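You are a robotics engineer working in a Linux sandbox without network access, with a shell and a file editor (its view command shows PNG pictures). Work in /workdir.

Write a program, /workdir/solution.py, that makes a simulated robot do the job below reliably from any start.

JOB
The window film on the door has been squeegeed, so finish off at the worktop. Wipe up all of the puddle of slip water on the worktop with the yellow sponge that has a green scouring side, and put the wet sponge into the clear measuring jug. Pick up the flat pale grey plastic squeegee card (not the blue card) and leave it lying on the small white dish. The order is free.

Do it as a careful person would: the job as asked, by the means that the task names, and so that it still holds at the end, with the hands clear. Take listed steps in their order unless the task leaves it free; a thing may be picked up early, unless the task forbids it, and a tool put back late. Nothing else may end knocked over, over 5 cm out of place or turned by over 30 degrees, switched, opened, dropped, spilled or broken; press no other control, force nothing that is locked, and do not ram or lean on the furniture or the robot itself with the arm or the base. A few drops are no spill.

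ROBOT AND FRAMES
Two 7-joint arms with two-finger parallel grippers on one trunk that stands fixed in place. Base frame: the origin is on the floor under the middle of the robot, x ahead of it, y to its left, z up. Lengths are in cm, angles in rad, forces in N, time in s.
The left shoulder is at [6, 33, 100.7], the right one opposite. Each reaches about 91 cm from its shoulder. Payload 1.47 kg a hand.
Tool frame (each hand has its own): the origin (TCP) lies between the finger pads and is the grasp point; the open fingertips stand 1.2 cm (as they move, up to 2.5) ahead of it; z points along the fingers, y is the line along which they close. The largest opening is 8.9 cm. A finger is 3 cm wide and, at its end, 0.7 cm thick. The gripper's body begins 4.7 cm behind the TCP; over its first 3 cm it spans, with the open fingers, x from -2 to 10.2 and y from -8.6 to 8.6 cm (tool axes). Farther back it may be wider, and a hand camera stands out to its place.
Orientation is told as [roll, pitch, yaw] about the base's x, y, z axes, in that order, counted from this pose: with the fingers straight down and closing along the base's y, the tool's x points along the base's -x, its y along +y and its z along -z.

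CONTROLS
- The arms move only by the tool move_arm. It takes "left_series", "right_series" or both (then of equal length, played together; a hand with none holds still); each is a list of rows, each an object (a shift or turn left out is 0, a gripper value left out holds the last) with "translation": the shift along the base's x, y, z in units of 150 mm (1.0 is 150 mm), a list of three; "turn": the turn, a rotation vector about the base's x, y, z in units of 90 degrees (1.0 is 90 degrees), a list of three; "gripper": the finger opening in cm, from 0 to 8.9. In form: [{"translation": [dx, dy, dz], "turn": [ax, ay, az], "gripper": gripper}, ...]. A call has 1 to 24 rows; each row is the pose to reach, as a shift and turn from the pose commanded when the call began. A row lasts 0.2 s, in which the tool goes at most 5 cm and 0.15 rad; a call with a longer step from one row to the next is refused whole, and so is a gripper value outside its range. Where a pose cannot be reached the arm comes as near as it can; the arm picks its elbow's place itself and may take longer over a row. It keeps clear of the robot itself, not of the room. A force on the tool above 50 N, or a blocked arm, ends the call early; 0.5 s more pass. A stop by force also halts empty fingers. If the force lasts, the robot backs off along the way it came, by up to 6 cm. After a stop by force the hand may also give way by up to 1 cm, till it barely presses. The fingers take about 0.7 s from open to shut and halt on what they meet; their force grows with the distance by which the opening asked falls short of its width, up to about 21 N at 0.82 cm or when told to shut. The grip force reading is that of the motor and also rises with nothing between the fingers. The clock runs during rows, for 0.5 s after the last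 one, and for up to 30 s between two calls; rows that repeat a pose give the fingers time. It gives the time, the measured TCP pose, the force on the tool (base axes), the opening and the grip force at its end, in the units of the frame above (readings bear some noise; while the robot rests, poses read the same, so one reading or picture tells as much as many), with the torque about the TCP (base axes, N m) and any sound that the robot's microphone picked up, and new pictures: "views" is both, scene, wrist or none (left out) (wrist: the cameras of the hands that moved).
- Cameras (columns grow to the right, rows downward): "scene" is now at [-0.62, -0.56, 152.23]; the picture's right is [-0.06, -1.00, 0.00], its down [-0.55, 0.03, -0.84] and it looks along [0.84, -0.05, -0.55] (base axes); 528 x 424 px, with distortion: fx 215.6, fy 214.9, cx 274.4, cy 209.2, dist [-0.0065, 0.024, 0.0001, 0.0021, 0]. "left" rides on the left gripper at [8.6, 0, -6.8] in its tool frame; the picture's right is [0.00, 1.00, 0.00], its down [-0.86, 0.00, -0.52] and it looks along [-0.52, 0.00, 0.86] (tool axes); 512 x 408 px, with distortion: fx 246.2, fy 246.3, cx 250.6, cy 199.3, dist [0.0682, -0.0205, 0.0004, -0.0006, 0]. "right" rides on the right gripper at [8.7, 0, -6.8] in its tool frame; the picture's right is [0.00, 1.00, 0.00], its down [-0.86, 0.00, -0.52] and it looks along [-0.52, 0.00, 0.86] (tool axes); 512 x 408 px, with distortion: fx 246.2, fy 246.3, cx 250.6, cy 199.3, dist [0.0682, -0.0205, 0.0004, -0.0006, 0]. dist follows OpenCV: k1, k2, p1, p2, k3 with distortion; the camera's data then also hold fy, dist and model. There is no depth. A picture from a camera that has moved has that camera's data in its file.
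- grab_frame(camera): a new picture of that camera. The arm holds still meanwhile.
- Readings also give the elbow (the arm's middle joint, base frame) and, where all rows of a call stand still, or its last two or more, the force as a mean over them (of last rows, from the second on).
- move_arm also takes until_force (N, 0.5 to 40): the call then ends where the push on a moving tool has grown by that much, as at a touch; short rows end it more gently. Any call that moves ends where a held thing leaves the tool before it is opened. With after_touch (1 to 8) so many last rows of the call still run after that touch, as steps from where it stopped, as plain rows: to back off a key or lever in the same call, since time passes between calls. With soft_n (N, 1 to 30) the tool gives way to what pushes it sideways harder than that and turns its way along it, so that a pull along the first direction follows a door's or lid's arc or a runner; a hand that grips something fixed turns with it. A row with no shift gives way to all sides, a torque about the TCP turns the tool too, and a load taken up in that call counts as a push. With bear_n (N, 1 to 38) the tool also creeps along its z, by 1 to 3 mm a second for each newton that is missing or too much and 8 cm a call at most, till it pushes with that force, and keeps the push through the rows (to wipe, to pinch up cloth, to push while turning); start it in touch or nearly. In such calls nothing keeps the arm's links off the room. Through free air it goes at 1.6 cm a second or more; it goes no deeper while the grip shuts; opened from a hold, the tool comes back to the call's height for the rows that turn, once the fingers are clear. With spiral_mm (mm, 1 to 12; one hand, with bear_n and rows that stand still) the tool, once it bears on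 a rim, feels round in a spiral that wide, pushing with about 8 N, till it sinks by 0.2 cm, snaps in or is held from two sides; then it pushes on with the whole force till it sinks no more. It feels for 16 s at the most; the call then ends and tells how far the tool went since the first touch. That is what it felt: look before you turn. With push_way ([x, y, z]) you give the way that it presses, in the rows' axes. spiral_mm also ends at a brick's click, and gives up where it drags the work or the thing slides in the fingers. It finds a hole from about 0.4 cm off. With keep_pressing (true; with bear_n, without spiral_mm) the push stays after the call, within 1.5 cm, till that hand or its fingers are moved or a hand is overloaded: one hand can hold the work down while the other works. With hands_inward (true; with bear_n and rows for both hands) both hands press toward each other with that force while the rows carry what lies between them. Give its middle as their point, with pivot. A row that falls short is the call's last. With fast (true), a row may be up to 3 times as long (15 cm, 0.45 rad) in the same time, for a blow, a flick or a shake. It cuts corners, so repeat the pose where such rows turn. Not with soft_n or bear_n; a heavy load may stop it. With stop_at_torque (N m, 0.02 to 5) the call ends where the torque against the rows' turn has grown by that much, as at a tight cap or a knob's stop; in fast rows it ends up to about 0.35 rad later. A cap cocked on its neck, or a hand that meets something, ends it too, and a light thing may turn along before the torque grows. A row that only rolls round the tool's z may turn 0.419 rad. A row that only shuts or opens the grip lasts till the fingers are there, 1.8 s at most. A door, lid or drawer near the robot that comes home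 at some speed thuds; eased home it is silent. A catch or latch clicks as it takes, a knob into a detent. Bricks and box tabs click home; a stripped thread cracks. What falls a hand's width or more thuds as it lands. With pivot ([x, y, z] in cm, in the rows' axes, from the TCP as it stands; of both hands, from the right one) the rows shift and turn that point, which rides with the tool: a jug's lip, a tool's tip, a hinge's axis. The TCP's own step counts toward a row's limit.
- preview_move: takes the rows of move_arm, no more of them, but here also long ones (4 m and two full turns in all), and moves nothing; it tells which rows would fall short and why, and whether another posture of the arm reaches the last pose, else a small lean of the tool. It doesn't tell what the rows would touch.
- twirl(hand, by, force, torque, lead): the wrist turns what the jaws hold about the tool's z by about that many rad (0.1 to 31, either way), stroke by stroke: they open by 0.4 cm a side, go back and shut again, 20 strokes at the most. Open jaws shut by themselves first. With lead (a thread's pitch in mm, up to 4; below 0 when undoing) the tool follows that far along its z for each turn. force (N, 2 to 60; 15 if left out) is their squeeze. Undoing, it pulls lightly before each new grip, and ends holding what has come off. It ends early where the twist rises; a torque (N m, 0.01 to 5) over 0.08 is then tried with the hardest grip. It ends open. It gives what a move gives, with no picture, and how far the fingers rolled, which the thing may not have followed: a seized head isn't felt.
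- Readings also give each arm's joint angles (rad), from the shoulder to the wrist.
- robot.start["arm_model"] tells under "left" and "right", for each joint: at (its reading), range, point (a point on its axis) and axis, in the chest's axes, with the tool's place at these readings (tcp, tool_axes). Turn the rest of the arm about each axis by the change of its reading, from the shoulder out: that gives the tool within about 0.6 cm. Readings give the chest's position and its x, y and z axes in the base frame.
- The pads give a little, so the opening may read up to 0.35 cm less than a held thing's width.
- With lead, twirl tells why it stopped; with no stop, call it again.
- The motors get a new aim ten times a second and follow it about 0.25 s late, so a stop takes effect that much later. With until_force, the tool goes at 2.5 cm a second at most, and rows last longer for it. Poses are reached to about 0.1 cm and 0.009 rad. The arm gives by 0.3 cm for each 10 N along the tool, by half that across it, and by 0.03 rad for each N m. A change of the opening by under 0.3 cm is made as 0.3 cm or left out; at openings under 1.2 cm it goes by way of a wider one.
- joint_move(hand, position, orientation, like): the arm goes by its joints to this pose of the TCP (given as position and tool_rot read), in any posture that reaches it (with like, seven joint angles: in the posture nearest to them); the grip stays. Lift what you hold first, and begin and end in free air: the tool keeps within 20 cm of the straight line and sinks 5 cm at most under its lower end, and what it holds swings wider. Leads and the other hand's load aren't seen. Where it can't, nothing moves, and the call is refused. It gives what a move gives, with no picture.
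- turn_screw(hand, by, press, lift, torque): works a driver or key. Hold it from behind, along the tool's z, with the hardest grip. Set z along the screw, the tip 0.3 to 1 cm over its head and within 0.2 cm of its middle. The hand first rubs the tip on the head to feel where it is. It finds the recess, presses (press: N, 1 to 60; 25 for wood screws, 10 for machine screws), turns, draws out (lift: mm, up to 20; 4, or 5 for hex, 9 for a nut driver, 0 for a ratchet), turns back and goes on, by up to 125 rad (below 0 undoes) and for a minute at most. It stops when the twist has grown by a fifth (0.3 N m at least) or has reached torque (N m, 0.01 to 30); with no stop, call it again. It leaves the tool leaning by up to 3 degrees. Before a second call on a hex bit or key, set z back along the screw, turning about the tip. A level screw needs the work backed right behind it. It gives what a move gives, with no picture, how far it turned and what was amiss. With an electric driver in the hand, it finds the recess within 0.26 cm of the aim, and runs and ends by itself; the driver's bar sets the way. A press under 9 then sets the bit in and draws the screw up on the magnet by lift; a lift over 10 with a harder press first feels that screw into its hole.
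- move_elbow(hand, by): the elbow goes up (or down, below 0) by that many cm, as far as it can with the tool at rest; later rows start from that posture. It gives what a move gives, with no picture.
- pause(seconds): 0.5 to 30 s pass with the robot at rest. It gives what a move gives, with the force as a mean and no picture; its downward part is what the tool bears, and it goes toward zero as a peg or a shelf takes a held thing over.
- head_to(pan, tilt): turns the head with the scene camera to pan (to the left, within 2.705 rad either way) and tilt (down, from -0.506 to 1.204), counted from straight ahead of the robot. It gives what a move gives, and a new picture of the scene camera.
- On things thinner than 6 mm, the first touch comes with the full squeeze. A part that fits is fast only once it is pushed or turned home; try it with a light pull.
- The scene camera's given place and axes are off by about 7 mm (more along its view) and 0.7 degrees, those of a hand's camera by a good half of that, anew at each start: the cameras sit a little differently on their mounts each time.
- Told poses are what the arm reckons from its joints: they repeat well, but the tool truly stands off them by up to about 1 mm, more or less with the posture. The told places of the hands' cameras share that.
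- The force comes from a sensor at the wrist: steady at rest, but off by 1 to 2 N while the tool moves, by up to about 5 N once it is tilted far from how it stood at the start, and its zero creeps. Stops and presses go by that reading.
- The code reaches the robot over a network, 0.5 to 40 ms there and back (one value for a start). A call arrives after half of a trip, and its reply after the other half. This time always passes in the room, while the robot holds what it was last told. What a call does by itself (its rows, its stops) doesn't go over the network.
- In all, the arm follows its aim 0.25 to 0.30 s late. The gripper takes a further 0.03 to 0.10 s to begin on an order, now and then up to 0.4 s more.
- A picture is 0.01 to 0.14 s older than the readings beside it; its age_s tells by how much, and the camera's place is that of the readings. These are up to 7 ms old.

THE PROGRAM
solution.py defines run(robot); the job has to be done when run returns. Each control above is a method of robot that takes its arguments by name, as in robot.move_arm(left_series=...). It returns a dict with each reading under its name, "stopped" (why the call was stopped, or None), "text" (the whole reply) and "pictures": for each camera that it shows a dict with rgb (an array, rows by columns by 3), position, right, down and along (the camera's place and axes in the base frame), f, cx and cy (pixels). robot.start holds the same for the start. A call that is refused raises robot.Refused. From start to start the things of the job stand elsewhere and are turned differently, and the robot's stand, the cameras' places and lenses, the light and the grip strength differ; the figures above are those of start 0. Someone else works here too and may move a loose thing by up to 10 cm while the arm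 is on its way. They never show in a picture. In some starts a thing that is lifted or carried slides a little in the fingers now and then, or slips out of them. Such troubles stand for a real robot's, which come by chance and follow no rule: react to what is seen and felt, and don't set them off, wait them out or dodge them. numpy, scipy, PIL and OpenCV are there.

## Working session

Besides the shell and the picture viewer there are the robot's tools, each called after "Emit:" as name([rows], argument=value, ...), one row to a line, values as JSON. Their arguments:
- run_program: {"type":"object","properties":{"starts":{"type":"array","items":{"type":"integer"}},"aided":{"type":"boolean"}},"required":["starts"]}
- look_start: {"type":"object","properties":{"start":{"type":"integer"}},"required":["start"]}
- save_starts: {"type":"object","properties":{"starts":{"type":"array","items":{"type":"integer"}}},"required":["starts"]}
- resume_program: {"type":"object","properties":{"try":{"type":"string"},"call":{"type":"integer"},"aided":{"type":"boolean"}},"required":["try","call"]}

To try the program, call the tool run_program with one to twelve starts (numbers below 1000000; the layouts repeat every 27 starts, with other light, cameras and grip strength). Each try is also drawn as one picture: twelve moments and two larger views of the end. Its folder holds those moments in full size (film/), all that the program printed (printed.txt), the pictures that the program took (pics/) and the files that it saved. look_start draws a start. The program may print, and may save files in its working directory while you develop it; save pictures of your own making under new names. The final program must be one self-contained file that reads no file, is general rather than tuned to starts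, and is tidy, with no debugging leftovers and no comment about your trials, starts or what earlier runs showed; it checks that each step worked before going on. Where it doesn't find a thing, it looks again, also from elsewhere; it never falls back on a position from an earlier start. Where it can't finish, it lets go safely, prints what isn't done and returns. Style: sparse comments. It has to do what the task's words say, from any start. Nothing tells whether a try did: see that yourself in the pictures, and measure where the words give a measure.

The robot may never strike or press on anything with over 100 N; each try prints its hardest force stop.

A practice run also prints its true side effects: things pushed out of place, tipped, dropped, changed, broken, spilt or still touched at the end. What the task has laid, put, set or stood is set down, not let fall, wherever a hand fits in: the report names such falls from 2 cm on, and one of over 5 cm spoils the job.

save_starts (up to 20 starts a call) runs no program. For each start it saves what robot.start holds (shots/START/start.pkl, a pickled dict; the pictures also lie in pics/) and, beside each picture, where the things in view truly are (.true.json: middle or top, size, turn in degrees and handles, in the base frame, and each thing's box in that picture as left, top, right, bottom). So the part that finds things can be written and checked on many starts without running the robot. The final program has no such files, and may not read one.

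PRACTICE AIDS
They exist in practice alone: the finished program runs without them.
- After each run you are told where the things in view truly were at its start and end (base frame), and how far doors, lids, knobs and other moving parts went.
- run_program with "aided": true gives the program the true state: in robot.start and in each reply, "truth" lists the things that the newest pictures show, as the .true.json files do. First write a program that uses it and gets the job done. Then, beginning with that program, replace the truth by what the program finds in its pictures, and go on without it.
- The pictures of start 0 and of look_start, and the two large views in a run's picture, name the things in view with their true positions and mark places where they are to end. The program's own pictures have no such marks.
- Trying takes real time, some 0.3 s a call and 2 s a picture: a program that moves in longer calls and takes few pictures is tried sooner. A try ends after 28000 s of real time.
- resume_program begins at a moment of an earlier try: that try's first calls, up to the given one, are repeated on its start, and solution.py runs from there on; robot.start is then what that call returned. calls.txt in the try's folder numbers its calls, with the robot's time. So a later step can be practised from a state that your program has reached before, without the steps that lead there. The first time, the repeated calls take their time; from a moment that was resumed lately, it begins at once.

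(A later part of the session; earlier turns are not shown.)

```bash
cd /workdir && cat src/p0_geometry.py src/p1_view.py
```

```text
"""Lay the grey card on the dish, wipe up the puddle and put the sponge into the jug.

Lengths are in cm and angles in rad, in the robot's base frame.
"""
import copy
from dataclasses import dataclass, replace
from itertools import islice, product

import cv2
import numpy as np
from scipy import ndimage, optimize, spatial, stats
from scipy.spatial.transform import Rotation

TOP = 91.0
CARD_SIZE, RIB_OFFSET = (10.0, 7.2, 0.3), 1.0
DISH_RADIUS, DISH_HEIGHT = 5.5, 2.4
SPONGE_SIZE = (9.0, 6.0, 3.2)
JUG_RIM, JUG_FOOT, JUG_HEIGHT, JUG_HANDLE = 6.0, 4.9, 14.5, 10.2

UP = np.array([0.0, 0.0, 1.0])
FINGERS_DOWN = np.diag([-1.0, 1.0, -1.0])
LENS = np.array([8.6, 0.0, -6.8])
OPEN = 8.9
WIPING_LEAN = 0.91


class Trouble(Exception):
    """A step did not work out; it may be tried again."""


def heading(angle):
    return np.array([np.cos(angle), np.sin(angle), 0.0])


def bearing(vector):
    return np.arctan2(vector[1], vector[0])


def wrap(angle, period=2 * np.pi):
    return (angle + period / 2) % period - period / 2


def at(xy, height=0.0):
    return np.array([xy[0], xy[1], TOP + height])


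def apart(a, b):
    return float(np.hypot(a[0] - b[0], a[1] - b[1]))


def turned(vector):
    return Rotation.from_rotvec(vector).as_matrix()


def turn_between(start, end):
    return Rotation.from_matrix(end @ start.T).as_rotvec()


def box(size, spacing=1.0):
    """Points that fill a box around the origin."""
    sides = [np.linspace(-side / 2, side / 2, int(np.ceil(side / spacing)) + 1) for side in size]
    return np.stack(np.meshgrid(*sides), -1).reshape(-1, 3)


def balls(points, radius):
    return np.column_stack([points, np.full(len(points), radius)])


def posture(yaw, lean=0.0, towards=0.0):
    """Tool axes: the hand turned by yaw, then its fingers tipped by lean to point towards a bearing."""
    return turned(lean * heading(towards - np.pi / 2)) @ turned(yaw * UP) @ FINGERS_DOWN


def split_posture(axes):
    """The yaw of the tool and the rotation vector that tips it."""
    hinge = np.cross(-UP, axes[:, 2])
    sine = np.linalg.norm(hinge)
    tip = hinge * np.arctan2(sine, -axes[2, 2]) / max(sine, 1e-9)
    return bearing(-(turned(-tip) @ axes)[:, 0]), tip


def fingertip(opening):
    """How far the fingertips stand ahead of the grasp point."""
    return float(np.interp(opening, [3.0, 4.5, 6.0, 7.5, OPEN], [2.5, 2.36, 2.15, 1.74, 1.2]))


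def hand_shape(opening):
    """Spheres (x, y, z, radius in the tool frame) that cover fingers, linkage, body, camera and wrist."""
    half, tip = opening / 2, fingertip(opening)
    linkage = np.linspace([half + 0.9, tip - 4.9], [5.2 + 0.28 * opening, -5.4], 4)
    side = [[x, half + 0.35, z, 0.45] for x in (-1, 0, 1) for z in np.linspace(tip - 0.45, tip - 4, 4)]
    side += [[x, y, z, 0.9] for x in (-0.9, 0.9) for y, z in linkage]
    side += [[0, 4.6, -7.0, 2.0], [0, 1.7, -6.7, 2.0], [8.7, 0.8, -8.1, 2.3]]
    side += [[0, 1.4, z, 3.8] for z in (-10.5, -13.5, -16.5)]
    middle = [[5.3, 0, -9.5, 1.8], [-4.4, 0, -9.3, 1.9], [-4.4, 0, -11.3, 1.9], [0, 0, -20, 4.5], [0, 0, -25, 5.0]]
    return np.vstack([side, np.array(side) * [1, -1, 1, 1], middle])


def placed(spheres, pose):
    return np.column_stack([pose[0] + spheres[:, :3] @ pose[1].T, spheres[:, 3]])


def raised(pose, height):
    return pose[0] + height * UP, pose[1]


class Chain:
    """Kinematics of one arm."""

    def __init__(self, start, hand):
        model = start["arm_model"][hand]
        chest = np.array(start["chest axes"], float).T
        origin = np.array(start["chest position"], float)
        self.zero = np.array(model["at"])
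        self.low, self.high = np.array(model["range"]).T
        self.points = np.array(model["point"]) @ chest.T + origin
        axes = np.array(model["axis"]) @ chest.T
        self.axes = axes / np.linalg.norm(axes, axis=1)[:, None]
        self.tcp = chest @ np.array(model["tcp"]) + origin
        self.tool = Rotation.from_matrix(chest @ np.array(model["tool_axes"]).T).as_matrix()
        self.shoulder = self.points[0]

    def forward(self, joints):
        frame, shift = np.eye(3), np.zeros(3)
        points, axes = [], []
        for point, axis, turn in zip(self.points, self.axes, turned(self.axes * (joints - self.zero)[:, None])):
            points.append(frame @ point + shift)
            axes.append(frame @ axis)
            shift = shift + frame @ (point - turn @ point)
            frame = frame @ turn
        return frame @ self.tcp + shift, frame @ self.tool, np.array(points), np.array(axes)

    def solve(self, place, axes):
        """The joint angles for a pose with the elbow up, or None."""
        joints = np.array([bearing(place - self.shoulder) * self.axes[0, 2], 0.4, 0, 1.7, 0, 1.2, 0.0])
        _, now, _, hinges = self.forward(joints)
        joints[6] = np.clip(wrap(split_posture(axes)[0] - split_posture(now)[0]) * hinges[6, 2], -2.9, 2.9)
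        return self.track(joints, place, axes, pull=np.array([0, 0, 2, 0, 0.5, 0, 0]), spare=0.15)

    def track(self, joints, place, axes, pull=np.zeros(7), spare=0.05):
        """The nearest joint angles for a pose, which is how the arm follows a path; None if there are none."""
        low, high = self.low + spare, self.high - spare
        low[3] = 0.45 + spare * 4 / 3
        for _ in range(40):
            tcp, now, points, hinges = self.forward(joints)
            error = np.r_[place - tcp, 30 * turn_between(now, axes)]
            slope = np.vstack([np.cross(hinges, tcp - points).T, 30 * hinges.T, np.diag(pull)])
            step = np.linalg.solve(slope.T @ slope + np.eye(7), slope.T @ np.r_[error, -pull * joints])
            if np.abs(step).max() < 0.005:
                break
            joints = np.clip(joints + step * min(1.0, 0.4 / np.abs(step).max()), low, high)
        return joints if np.linalg.norm(error) < 0.3 else None

    def sway(self, joints):
        """How far the elbow stands out of the upright plane through shoulder and wrist."""
        elbow, wrist = self.forward(joints)[2][[3, 5]] - self.shoulder
        return abs(elbow @ heading(bearing(wrist) + np.pi / 2))

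    def forearm(self, joints):
        points = self.forward(joints)[2]
        return balls(np.linspace(points[3], points[5], 8), 6.0)


class Patch:
    """A level grid of places over the worktop."""

    def __init__(self, low, high, step):
        self.step = step
        self.xy = np.stack(np.meshgrid(*(np.arange(a, b + step / 2, step) for a, b in zip(low, high)), indexing="ij"), -1)

    @classmethod
    def around(cls, xy, reach, step):
        return cls(np.array(xy[:2]) - reach, np.array(xy[:2]) + reach, step)

    def lifted(self, height):
        return np.dstack([self.xy, np.full(self.xy.shape[:2], TOP + height)])

    def best(self, scores):
        index = np.unravel_index(scores.argmax(), scores.shape)
        return self.xy[index], float(scores[index])


class View:
    """A picture whose colours are told against the wood: how pale, how green and how light."""

    def __init__(self, picture):
        self.origin = np.array(picture["position"], float)
        self.axes = np.array([picture[key] for key in ("right", "down", "along")], float)
        self.focus = picture["f"], picture.get("fy", picture["f"])
        self.middle = picture["cx"], picture["cy"]
        self.distortion = picture.get("dist", [0.0] * 5)
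        logs = np.log(cv2.GaussianBlur(np.asarray(picture["rgb"], np.float32), (0, 0), 0.7) + 5)
        shown = self.sample(logs, Patch((52, -70), (95, 65), 1.0).lifted(0)).reshape(-1, 3)
        shown = shown[np.isfinite(shown[:, 0])]
        if len(shown) < 50:
            shown = logs.reshape(-1, 3)
        warmth = shown[:, 0] - shown[:, 2]
        wood = np.median(shown[np.abs(warmth - np.percentile(warmth, 70)) < 0.2], axis=0)
        red, green, blue = np.moveaxis(logs - wood, -1, 0)
        self.tones = np.dstack([blue - red, green - 0.58 * red - 0.42 * blue, green])

    def project(self, places):
        x, y, z = np.moveaxis((places - self.origin) @ self.axes.T, -1, 0)
        x, y = x / np.maximum(z, 0.01), y / np.maximum(z, 0.01)
        k1, k2, p1, p2, k3 = self.distortion
        r2 = np.minimum(x * x + y * y, 3.0)
        gain = 1 + r2 * (k1 + r2 * (k2 + r2 * k3))
        column = self.focus[0] * (x * gain + 2 * p1 * x * y + p2 * (r2 + 2 * x * x)) + self.middle[0]
        row = self.focus[1] * (y * gain + 2 * p2 * x * y + p1 * (r2 + 2 * y * y)) + self.middle[1]
        return [np.where(r2 < 3.0, value, -9).astype(np.float32) for value in (column, row)]

    def sample(self, image, places):
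        """The image's values at a two-dimensional array of places; NaN outside the picture."""
        return cv2.remap(image, *self.project(places), cv2.INTER_LINEAR, borderValue=[np.nan] * 4)

    def plan(self, patch, height=0.0):
        return self.sample(self.tones, patch.lifted(height))

    def without(self, spheres):
        """The same view with what lies behind these spheres (x, y, z, radius) left blank."""
        mask = np.zeros(self.tones.shape[:2], np.uint8)
        depths = (spheres[:, :3] - self.origin) @ self.axes[2]
        for column, row, radius, depth in zip(*self.project(spheres[:, :3]), spheres[:, 3], depths):
            if depth > 2 * radius and column != -9:
                cv2.circle(mask, (round(column), round(row)), round(1.2 * self.focus[0] * radius / depth), 1, -1)
        view = copy.copy(self)
        view.tones = np.where(mask[..., None], np.nan, self.tones).astype(np.float32)
        return view

    def mount_error(self, place, axes):
        """How far the hand's camera sits off its told place (camera axes), judged by the open fingers."""
        def outline(grow):
            inner, outer = OPEN / 2 - grow, OPEN / 2 + 0.65 + grow
            corners = [[-1.4, inner, -2], [-1.4, inner, 1.1], [1.4, inner, 1.1 + grow],
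                       [1.4, outer, 1.1 + grow], [1.4, outer, -1]]
            line = np.vstack([np.linspace(a, b, 8)[1:-1] for a, b in zip(corners, corners[1:])])
            return place + np.vstack([line, line * [1, -1, 1]]) @ axes.T

        error = np.zeros(3)
        for step, spread in ((0.18, 0.14), (0.03, 0.07)):
            trials = error + np.mgrid[-8:9, -8:9, -8:9].reshape(3, -1).T * step
            beside, on = (self.sample(self.tones, outline(g) - trials[:, None])[..., 2] for g in (spread, -spread))
            contrast = np.tanh(np.nan_to_num(beside - on)).mean(axis=1)
            error = trials[contrast.argmax()]
        return self.axes @ error if contrast.max() > 0.2 else np.zeros(3)
```

```bash
cd /workdir && cat src/p2_find.py src/p3_room.py
```

```text
@dataclass
class Thing:
    """Where a thing lies. Its yaw follows the long side, or the handle of the jug."""
    xy: np.ndarray
    yaw: float
    size: tuple
    score: float = 0.0


def between(values, low, high):
    return (values > low) & (values < high)


def is_grey(tones):
    return between(tones[..., 0], 0.5, 1.05) & (np.abs(tones[..., 1]) < 0.13) & (tones[..., 2] > -0.3)


def is_white(tones):
    return is_grey(tones) & (tones[..., 2] > -0.1)


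def is_sponge(tones):
    return (tones[..., 1] > 0.17) & (tones[..., 0] < 0.45 + 2 * tones[..., 1])


def edge_field(plan, step, faint):
    """Edge directions as doubled angles; edges much stronger than `faint` all count alike."""
    smooth = cv2.GaussianBlur(plan, (0, 0), 0.16 / step)
    slopes = np.nan_to_num(np.gradient(smooth, step, axis=0) + 1j * np.gradient(smooth, step, axis=1))
    weights = np.array([1.0, 2.0, 0.7])
    return (slopes ** 2) @ weights / (np.abs(slopes) ** 2 @ weights + faint ** 2)


def face(size, yaw, step, is_round):
    """Kernels for the outline and the inside of a disc or a rectangle."""
    reach = np.ceil(np.hypot(*size[:2]) / 2 / step) + 2
    x, y = np.mgrid[-reach:reach + 1, -reach:reach + 1] * step
    spot = (x + 1j * y) * np.exp(-1j * yaw)
    if is_round:
        out, normal = np.abs(spot) - size[0] / 2, np.exp(2j * np.angle(spot))
    else:
        along, across = np.abs(spot.real) - size[0] / 2, np.abs(spot.imag) - size[1] / 2
        out, normal = np.maximum(along, across), np.where(along > across, 1, -1)
    line, inside = np.exp(-(out / max(0.7 * step, 0.12)) ** 2), out < -0.3
    return line * normal * np.exp(2j * yaw) / line.sum(), inside / inside.sum()


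def slide(image, kernel):
    return cv2.filter2D(image.astype(np.float32), -1, kernel.astype(np.float32), borderType=cv2.BORDER_CONSTANT)


def outline_match(edges, outline, visible):
    """The share of an outline that lies on edges running its way; only `visible` of it has to be in sight."""
    along = slide(edges.real, outline.real) + slide(edges.imag, outline.imag)
    return np.maximum(along, 0) / np.maximum(slide(edges != 0, np.abs(outline)), visible)


def find_face(view, patch, visible, size, colour, is_round=False):
    """The best place for a level top face of this size and colour, size[2] above the worktop."""
    def search(patch, yaws):
        plan = view.plan(patch, size[2])
        edges, paint, seen = edge_field(plan, patch.step, 0.15), colour(plan), np.isfinite(plan[..., 0])
        found = []
        for yaw in [0.0] if is_round else yaws:
            outline, inside = face(size, yaw, patch.step, is_round)
            filled = slide(paint, inside) / np.maximum(slide(seen, inside), visible ** 2)
            xy, score = patch.best(outline_match(edges, outline, visible) * filled)
            found.append(Thing(xy, yaw, size, score))
        return max(found, key=lambda thing: thing.score)

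    rough = search(patch, np.radians(np.arange(0, 180, 7.5)))
    return search(Patch.around(rough.xy, 8, 0.1), rough.yaw + np.radians(np.arange(-6, 7, 1.5)))


def best(things):
    return max(things, key=lambda thing: thing.score)


def find_dish(view, patch, visible):
    return find_face(view, patch, visible, (2 * DISH_RADIUS, 2 * DISH_RADIUS, DISH_HEIGHT - 0.1), is_white, is_round=True)


def find_card(view, patch, visible):
    """The card on the worktop or on the dish, its yaw turned so that the rib lies to its left."""
    card = best(find_face(view, patch, visible, (*CARD_SIZE[:2], CARD_SIZE[2] + lift), is_grey) for lift in (0, DISH_HEIGHT))
    along, across = heading(card.yaw), heading(card.yaw + np.pi / 2)
    ends = at(card.xy, card.size[2] + 0.2) + np.r_[-4.4:-3.3:0.2, 3.4:4.5:0.2][:, None] * along

    def relief(side):
        offsets = side * RIB_OFFSET + np.linspace(-0.8, 0.8, 17)
        light = view.sample(view.tones, ends + offsets[:, None, None] * across)[..., 2]
        return np.abs(np.diff(np.median(np.nan_to_num(light), axis=1), 2)).sum()

    return card if relief(1) > relief(-1) else replace(card, yaw=card.yaw + np.pi)


def find_sponge(view, patch, visible):
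    length, width, height = SPONGE_SIZE
    flat = find_face(view, patch, visible, SPONGE_SIZE, is_sponge)
    if flat.score > 0.8:
        return flat
    return best([flat] + [find_face(view, patch, visible, size, is_sponge)
                          for size in ((length, height, width), (width, height, length))])


def find_jug(view, patch, visible):
    """The clear jug shows as two faint rings, rim and floor, and its handle as a paler bar."""
    def ring(patch, radius, height):
        outline, _ = face((2 * radius, 2 * radius), 0.0, patch.step, True)
        return outline_match(edge_field(view.plan(patch, height), patch.step, 0.08), outline, visible)

    def search(patch):
        return patch.best(ring(patch, JUG_RIM - 0.15, JUG_HEIGHT - 0.1) ** 0.6 * ring(patch, JUG_FOOT - 0.1, 0.5) ** 0.4)

    xy, score = search(Patch.around(search(patch)[0], 8, 0.1))
    yaws = np.radians(np.arange(0, 360, 5))
    bars = np.linspace(JUG_RIM + 1.2, JUG_HANDLE - 1, 8)

    def paleness(side):
        places = [at(xy, JUG_HEIGHT - 2.2) + bars[:, None] * heading(yaw) + side * heading(yaw + np.pi / 2) for yaw in yaws]
        return view.sample(view.tones, np.array(places))[..., 0]

    contrast = sum(np.clip(np.nan_to_num(paleness(0) - paleness(side)), -0.1, 0.2).mean(axis=1) for side in (1.8, -1.8))
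    return Thing(xy, yaws[contrast.argmax()], (2 * JUG_RIM, 2 * JUG_RIM, JUG_HEIGHT), score)


def find_water(views, patch, bare):
    """The places of the wet patches on the bare part of a patch, the largest first.

    Water pales the wood a little, with a sharp shore, in every view; glare does so in one view only.
    """
    def cells(length):
        return max(1, round(length / patch.step))

    plans = np.array([view.plan(patch)[..., 0] for view in views])
    pale = cv2.GaussianBlur(np.fmin.reduce(plans), (0, 0), 0.2 / patch.step)
    bare = bare & (np.isfinite(plans).sum(axis=0) > 1)
    bare = bare & ndimage.binary_erosion(pale < 0.45, iterations=cells(0.8), border_value=1)
    shade = np.clip(np.where(bare, pale, 0) * 200 + 128, 0, 255).astype(np.uint8)
    excess = (shade - cv2.medianBlur(shade, 2 * cells(10) + 1).astype(float)) / 200
    labels, count = ndimage.label(ndimage.binary_opening(excess > 0.1, iterations=cells(0.4)))
    found = []
    for wet in (labels == label for label in range(1, count + 1)):
        shore = ndimage.binary_dilation(wet, iterations=cells(0.8)) & ~wet
        brink = wet & ~ndimage.binary_erosion(wet, iterations=cells(0.8))
        contrast = np.median(excess[brink]) - np.median(excess[shore])
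        if wet.sum() * patch.step ** 2 > 1.0 and bare[shore].mean() > 0.7 and contrast > 0.09:
            found.append(patch.xy[wet])
    return sorted(found, key=len, reverse=True)


FINDERS = {"card": find_card, "dish": find_dish, "sponge": find_sponge, "jug": find_jug}


class Room:
    """What stands on the worktop: the things of the job by their shapes, the rest as columns."""
    LEVELS = np.arange(0.75, 34, 1.5)

    def __init__(self):
        self.patch = Patch((33, -78), (108, 84), 1.5)
        self.solid = np.ones((len(self.LEVELS),) + self.patch.xy.shape[:2], bool)
        self.things = {}
        self.carried = set()
        self.edge = None

    def carve(self, view):
        """Whatever lies in front of bare wood or flat cloth is free."""
        pale, green = view.tones[..., 0], view.tones[..., 1]
        flat = ((pale < 0.36) & (np.abs(green) < 0.12)) | ((pale > 1.15) & between(green, 0.1, 0.3))
        flat = ndimage.binary_erosion(flat).astype(np.float32)
        for solid, level in zip(self.solid, self.LEVELS):
            solid &= ~(view.sample(flat, self.patch.lifted(level)) > 0.9)

    def find_edge(self, views):
        patch = Patch((33, -50), (62, 50), 0.5)
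        wood = np.any([view.plan(patch)[..., 0] < 0.3 for view in views], axis=0)
        first = patch.xy[ndimage.binary_opening(wood, iterations=2).argmax(axis=0), 0, 0]
        self.edge = stats.siegelslopes(first, patch.xy[0, :, 1])[:2]

    def inland(self, xy):
        return xy[..., 0] - np.polyval(self.edge, xy[..., 1])

    def note(self, name, thing):
        self.things[name] = thing
        self.carried.discard(name)
        distance = spatial.cKDTree(self.shape(name)[:, :2]).query(self.patch.xy)[0]
        self.solid[:, distance < 2.0] = False

    def shape(self, name):
        thing = self.things[name]
        points = box(thing.size) + thing.size[2] / 2 * UP
        if name == "dish":
            points = points[np.hypot(points[:, 0], points[:, 1]) <= DISH_RADIUS + 0.1]
        if name == "jug":
            wall = [np.linspace(JUG_FOOT * heading(a), JUG_RIM * heading(a) + JUG_HEIGHT * UP, 20)
                    for a in np.arange(0, 2 * np.pi, 0.1)]
            handle = box((JUG_HANDLE - JUG_RIM, 2.0, 10.0)) + [(JUG_HANDLE + JUG_RIM) / 2, 0, 8.0]
            spout = box((1.0, 2.0, 1.0)) + [-JUG_RIM - 0.7, 0, JUG_HEIGHT - 0.5]
            points = np.vstack(wall + [handle, spout])
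        return at(thing.xy) + points @ turned(thing.yaw * UP).T

    def bare(self, patch):
        """Where the worktop is seen without the jug on it."""
        away = np.linalg.norm(patch.xy - self.things["jug"].xy, axis=-1) > JUG_RIM + 1
        return away & (self.inland(patch.xy) > 1.0)

    def columns(self):
        standing = np.logical_and.accumulate(self.solid) & (self.inland(self.patch.xy) > 2.0)
        return ndimage.binary_opening(standing, np.ones((1, 2, 2)))

    def gauge(self, ignore=()):
        """A function that tells the free space around spheres (x, y, z, radius), the worktop counting less."""
        standing = ndimage.binary_dilation(self.columns())
        tall = self.LEVELS > 18
        standing[tall] = ndimage.binary_dilation(standing[tall], np.ones((1, 3, 3)))
        cloud = [self.patch.lifted(level + 0.5)[here] for level, here in zip(self.LEVELS, standing)]
        tree = spatial.cKDTree(np.vstack(cloud + [self.shape(name) for name in self.things 
                                                 if name not in {*ignore, *self.carried}]))

        def gap(spheres):
            around = tree.query(spheres[..., :3], distance_upper_bound=16)[0]
            return (np.minimum(around, spheres[..., 2] - TOP + 2.5) - spheres[..., 3]).min(axis=-1)
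        return gap
```

```bash
cd /workdir && cat src/p4_arm.py
```

```text
class Arm:
    """One arm with its hand and camera. A pose is a pair of the tool's place and axes."""

    def __init__(self, robot, hand, room):
        self.robot, self.hand, self.room = robot, hand, room
        self.chain = Chain(robot.start, hand)
        self.load = None
        self.pose = None
        self.read(robot.start)
        self.mount_error = None

    def read(self, reply, aim=None):
        """Takes in a reply; tells whether the tool has come to the pose aimed at."""
        place = np.array(reply[self.hand + "_position"], float)
        axes = Rotation.from_euler("xyz", reply[self.hand + "_tool_rot"]).as_matrix() @ FINGERS_DOWN
        self.measured = place, axes
        self.opening, self.squeeze = reply[self.hand + "_opening"], reply[self.hand + "_grasp_force"]
        self.joints = np.array(reply[self.hand + "_joint angles"], float)
        arrived = (aim is not None and not reply["stopped"] and np.linalg.norm(aim[0] - place) < 1.0
                   and np.linalg.norm(turn_between(axes, aim[1])) < 0.08)
        self.pose = aim if arrived else self.measured
        return arrived

    def spheres(self, opening=None):
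        hand = hand_shape(self.opening if opening is None else opening)
        return hand if self.load is None else np.vstack([hand, self.load])

    def view(self, picture):
        view = View(picture)
        if self.mount_error is None:
            self.mount_error = view.mount_error(*self.measured)
        view.origin = view.origin + self.mount_error @ view.axes
        self.room.carve(view)
        return view

    def look(self):
        view = self.view(self.robot.grab_frame(camera=self.hand)["pictures"][self.hand])
        return view.without(placed(self.spheres(), self.measured))

    def twist(self, pose):
        """The turn of the wrist away from where the camera faces outward; it cannot pass half a turn."""
        outward = bearing(pose[0] - 25 * pose[1][:, 2] - self.chain.shoulder)
        return wrap(split_posture(pose[1])[0] - outward - np.pi), outward

    def blend(self, start, end, step, turn=0.12):
        (yaw, tip), (_, last_tip) = split_posture(start[1]), split_posture(end[1])
        (twist, outward), (last_twist, last_outward) = self.twist(start), self.twist(end)
        swing = last_twist - twist + last_outward - outward
        count = max(np.linalg.norm(end[0] - start[0]) / step, np.hypot(swing, np.linalg.norm(last_tip - tip)) / turn)
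        return [(start[0] + t * (end[0] - start[0]), turned(tip + t * (last_tip - tip)) @ posture(yaw + t * swing))
                for t in np.linspace(0, 1, int(count) + 2)[1:]]

    def clearance(self, poses, gap, spheres, least):
        """The least free space at these poses; -inf where it is under `least` or a pose is out of reach."""
        free = gap(np.array([placed(spheres, pose) for pose in poses])).min()
        for pose in poses:
            joints = self.chain.solve(*pose) if free >= least else None
            if joints is None:
                return -np.inf
            free = min(free, gap(self.chain.forearm(joints)))
        return free if free >= least else -np.inf

    def routes(self, goal):
        """Lists of waypoints: the straight way, then detours from short and low to long and high."""
        start = self.pose
        random = np.random.default_rng(0)
        found = [[start, goal]]
        for number in range(400):
            level = min(start[0][2], goal[0][2]) + random.uniform(0, 1) ** 2 * 32
            spread = random.choice([0, 6, 14])
            vias = []
            for place, axes in (start, goal):
                inward = -heading(bearing(place - self.chain.shoulder))
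                shift = random.normal(0, 0.6 * spread, 3) * [1, 1, 0] + random.uniform(0, spread) * inward
                vias.append((np.array([*place[:2], max(place[2], level)]) + shift, axes))
            found.append([start] + [vias, vias[:1], vias[1:]][number % 3] + [goal])
        return sorted(found, key=lambda way: np.linalg.norm(np.diff([p for p, _ in way], axis=0), axis=1).sum())

    def plan(self, goal):
        """Poses along a free way to the goal; near its ends it may be as tight as they are."""
        gap, spheres = self.room.gauge(), self.spheres()
        ends = [(pose[0], gap(placed(spheres, pose)) - 0.3) for pose in (self.pose, goal)]
        routes = self.routes(goal)
        for margin, sway in ((3.0, 13.0), (2.0, 18.0), (1.0, 30.0)):
            sway = max(sway, self.chain.sway(self.joints) + 2)
            chances = 40
            for way in routes:
                poses = [pose for a, b in zip(way, way[1:]) for pose in self.blend(a, b, 2.5)]
                needs = np.array([min(margin, *(free + 0.15 * np.linalg.norm(place - end) for end, free in ends))
                                  for place, _ in poses])
                if (gap(np.array([placed(spheres, pose) for pose in poses])) < needs).any():
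                    continue
                joints = self.joints
                for pose, need in zip(poses, needs):
                    joints = self.chain.track(joints, *pose)
                    if joints is None or gap(self.chain.forearm(joints)) < min(need, 1.5) or self.chain.sway(joints) > sway:
                        break
                else:
                    return poses
                chances -= 1
                if chances == 0 and margin > 1:
                    break
        raise Trouble("no free way")

    def follow(self, poses, touch=None, grip=None):
        """Moves through the poses. With `touch` (N) it stops at a touch and tells whether it did."""
        for first in range(0, len(poses), 22):
            part = poses[first:first + 22]
            rows = [{"translation": ((place - self.pose[0]) / 15).tolist(),
                     "turn": (turn_between(self.pose[1], axes) / (np.pi / 2)).tolist()} for place, axes in part + part[-1:]]
            if grip is not None:
                rows[0]["gripper"] = float(grip)
            guard = {} if touch is None else {"until_force": touch}
            reply = self.robot.move_arm(**{self.hand + "_series": rows}, **guard)
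            if self.read(reply, part[-1]):
                continue
            reason = reply["stopped"] or "the arm fell short"
            if "left the tool" in reason:
                self.load = None
            elif touch is not None and "force" in reason:
                return True
            raise Trouble(reason)
        return False

    def straight(self, goal, step=1.5, **options):
        return self.follow(self.blend(self.pose, goal, step), **options)

    def travel(self, goal):
        self.follow(self.plan(goal))
        natural = self.chain.solve(*goal)
        if natural is not None and self.chain.sway(self.joints) > 7:
            rise = self.chain.forward(natural)[2][3, 2] - self.chain.forward(self.joints)[2][3, 2]
            if rise > 0.5:
                self.read(self.robot.move_elbow(hand=self.hand, by=float(rise)), goal)

    def retire(self):
        self.travel(self.station())
        if abs(self.joints[2]) > 0.8 and self.load is None:
            self.swing_to(self.station())

    def swing_to(self, goal):
        """Goes by the joints; for open air only."""
        angles = Rotation.from_matrix(goal[1] @ FINGERS_DOWN).as_euler("xyz")
        self.read(self.robot.joint_move(hand=self.hand, position=goal[0].tolist(), orientation=angles.tolist(),
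                                        like=self.chain.solve(*goal).tolist()), goal)

    def grip(self, opening):
        self.read(self.robot.move_arm(**{self.hand + "_series": [{"gripper": float(opening)}] * 3}), self.pose)

    def station(self):
        side = np.sign(self.chain.shoulder[1])
        return at((50, 28.5 * side), 38), posture(np.pi - 0.1 * side, 0.75, -0.1 * side)

    def look_poses(self, xy, height, swings=(0.0,)):
        """Free poses from which the camera looks down on a place."""
        gap = self.room.gauge()
        ahead = 0.1 if self.load is None else 0.45
        for swing, rise in product(swings, (0, 8)):
            towards = bearing(at(xy) - self.chain.shoulder) + swing
            for lean in (0.6, 0.75, 0.9, 1.05):
                axes = posture(towards + np.pi, lean, towards)
                eye = at(xy, height + rise) - heading(towards) * (height + rise) * np.tan(lean - 0.54 + ahead)
                pose = eye - axes @ LENS, axes
                if self.clearance([pose], gap, self.spheres(), 3.5) > 0:
                    yield pose
                    break
```

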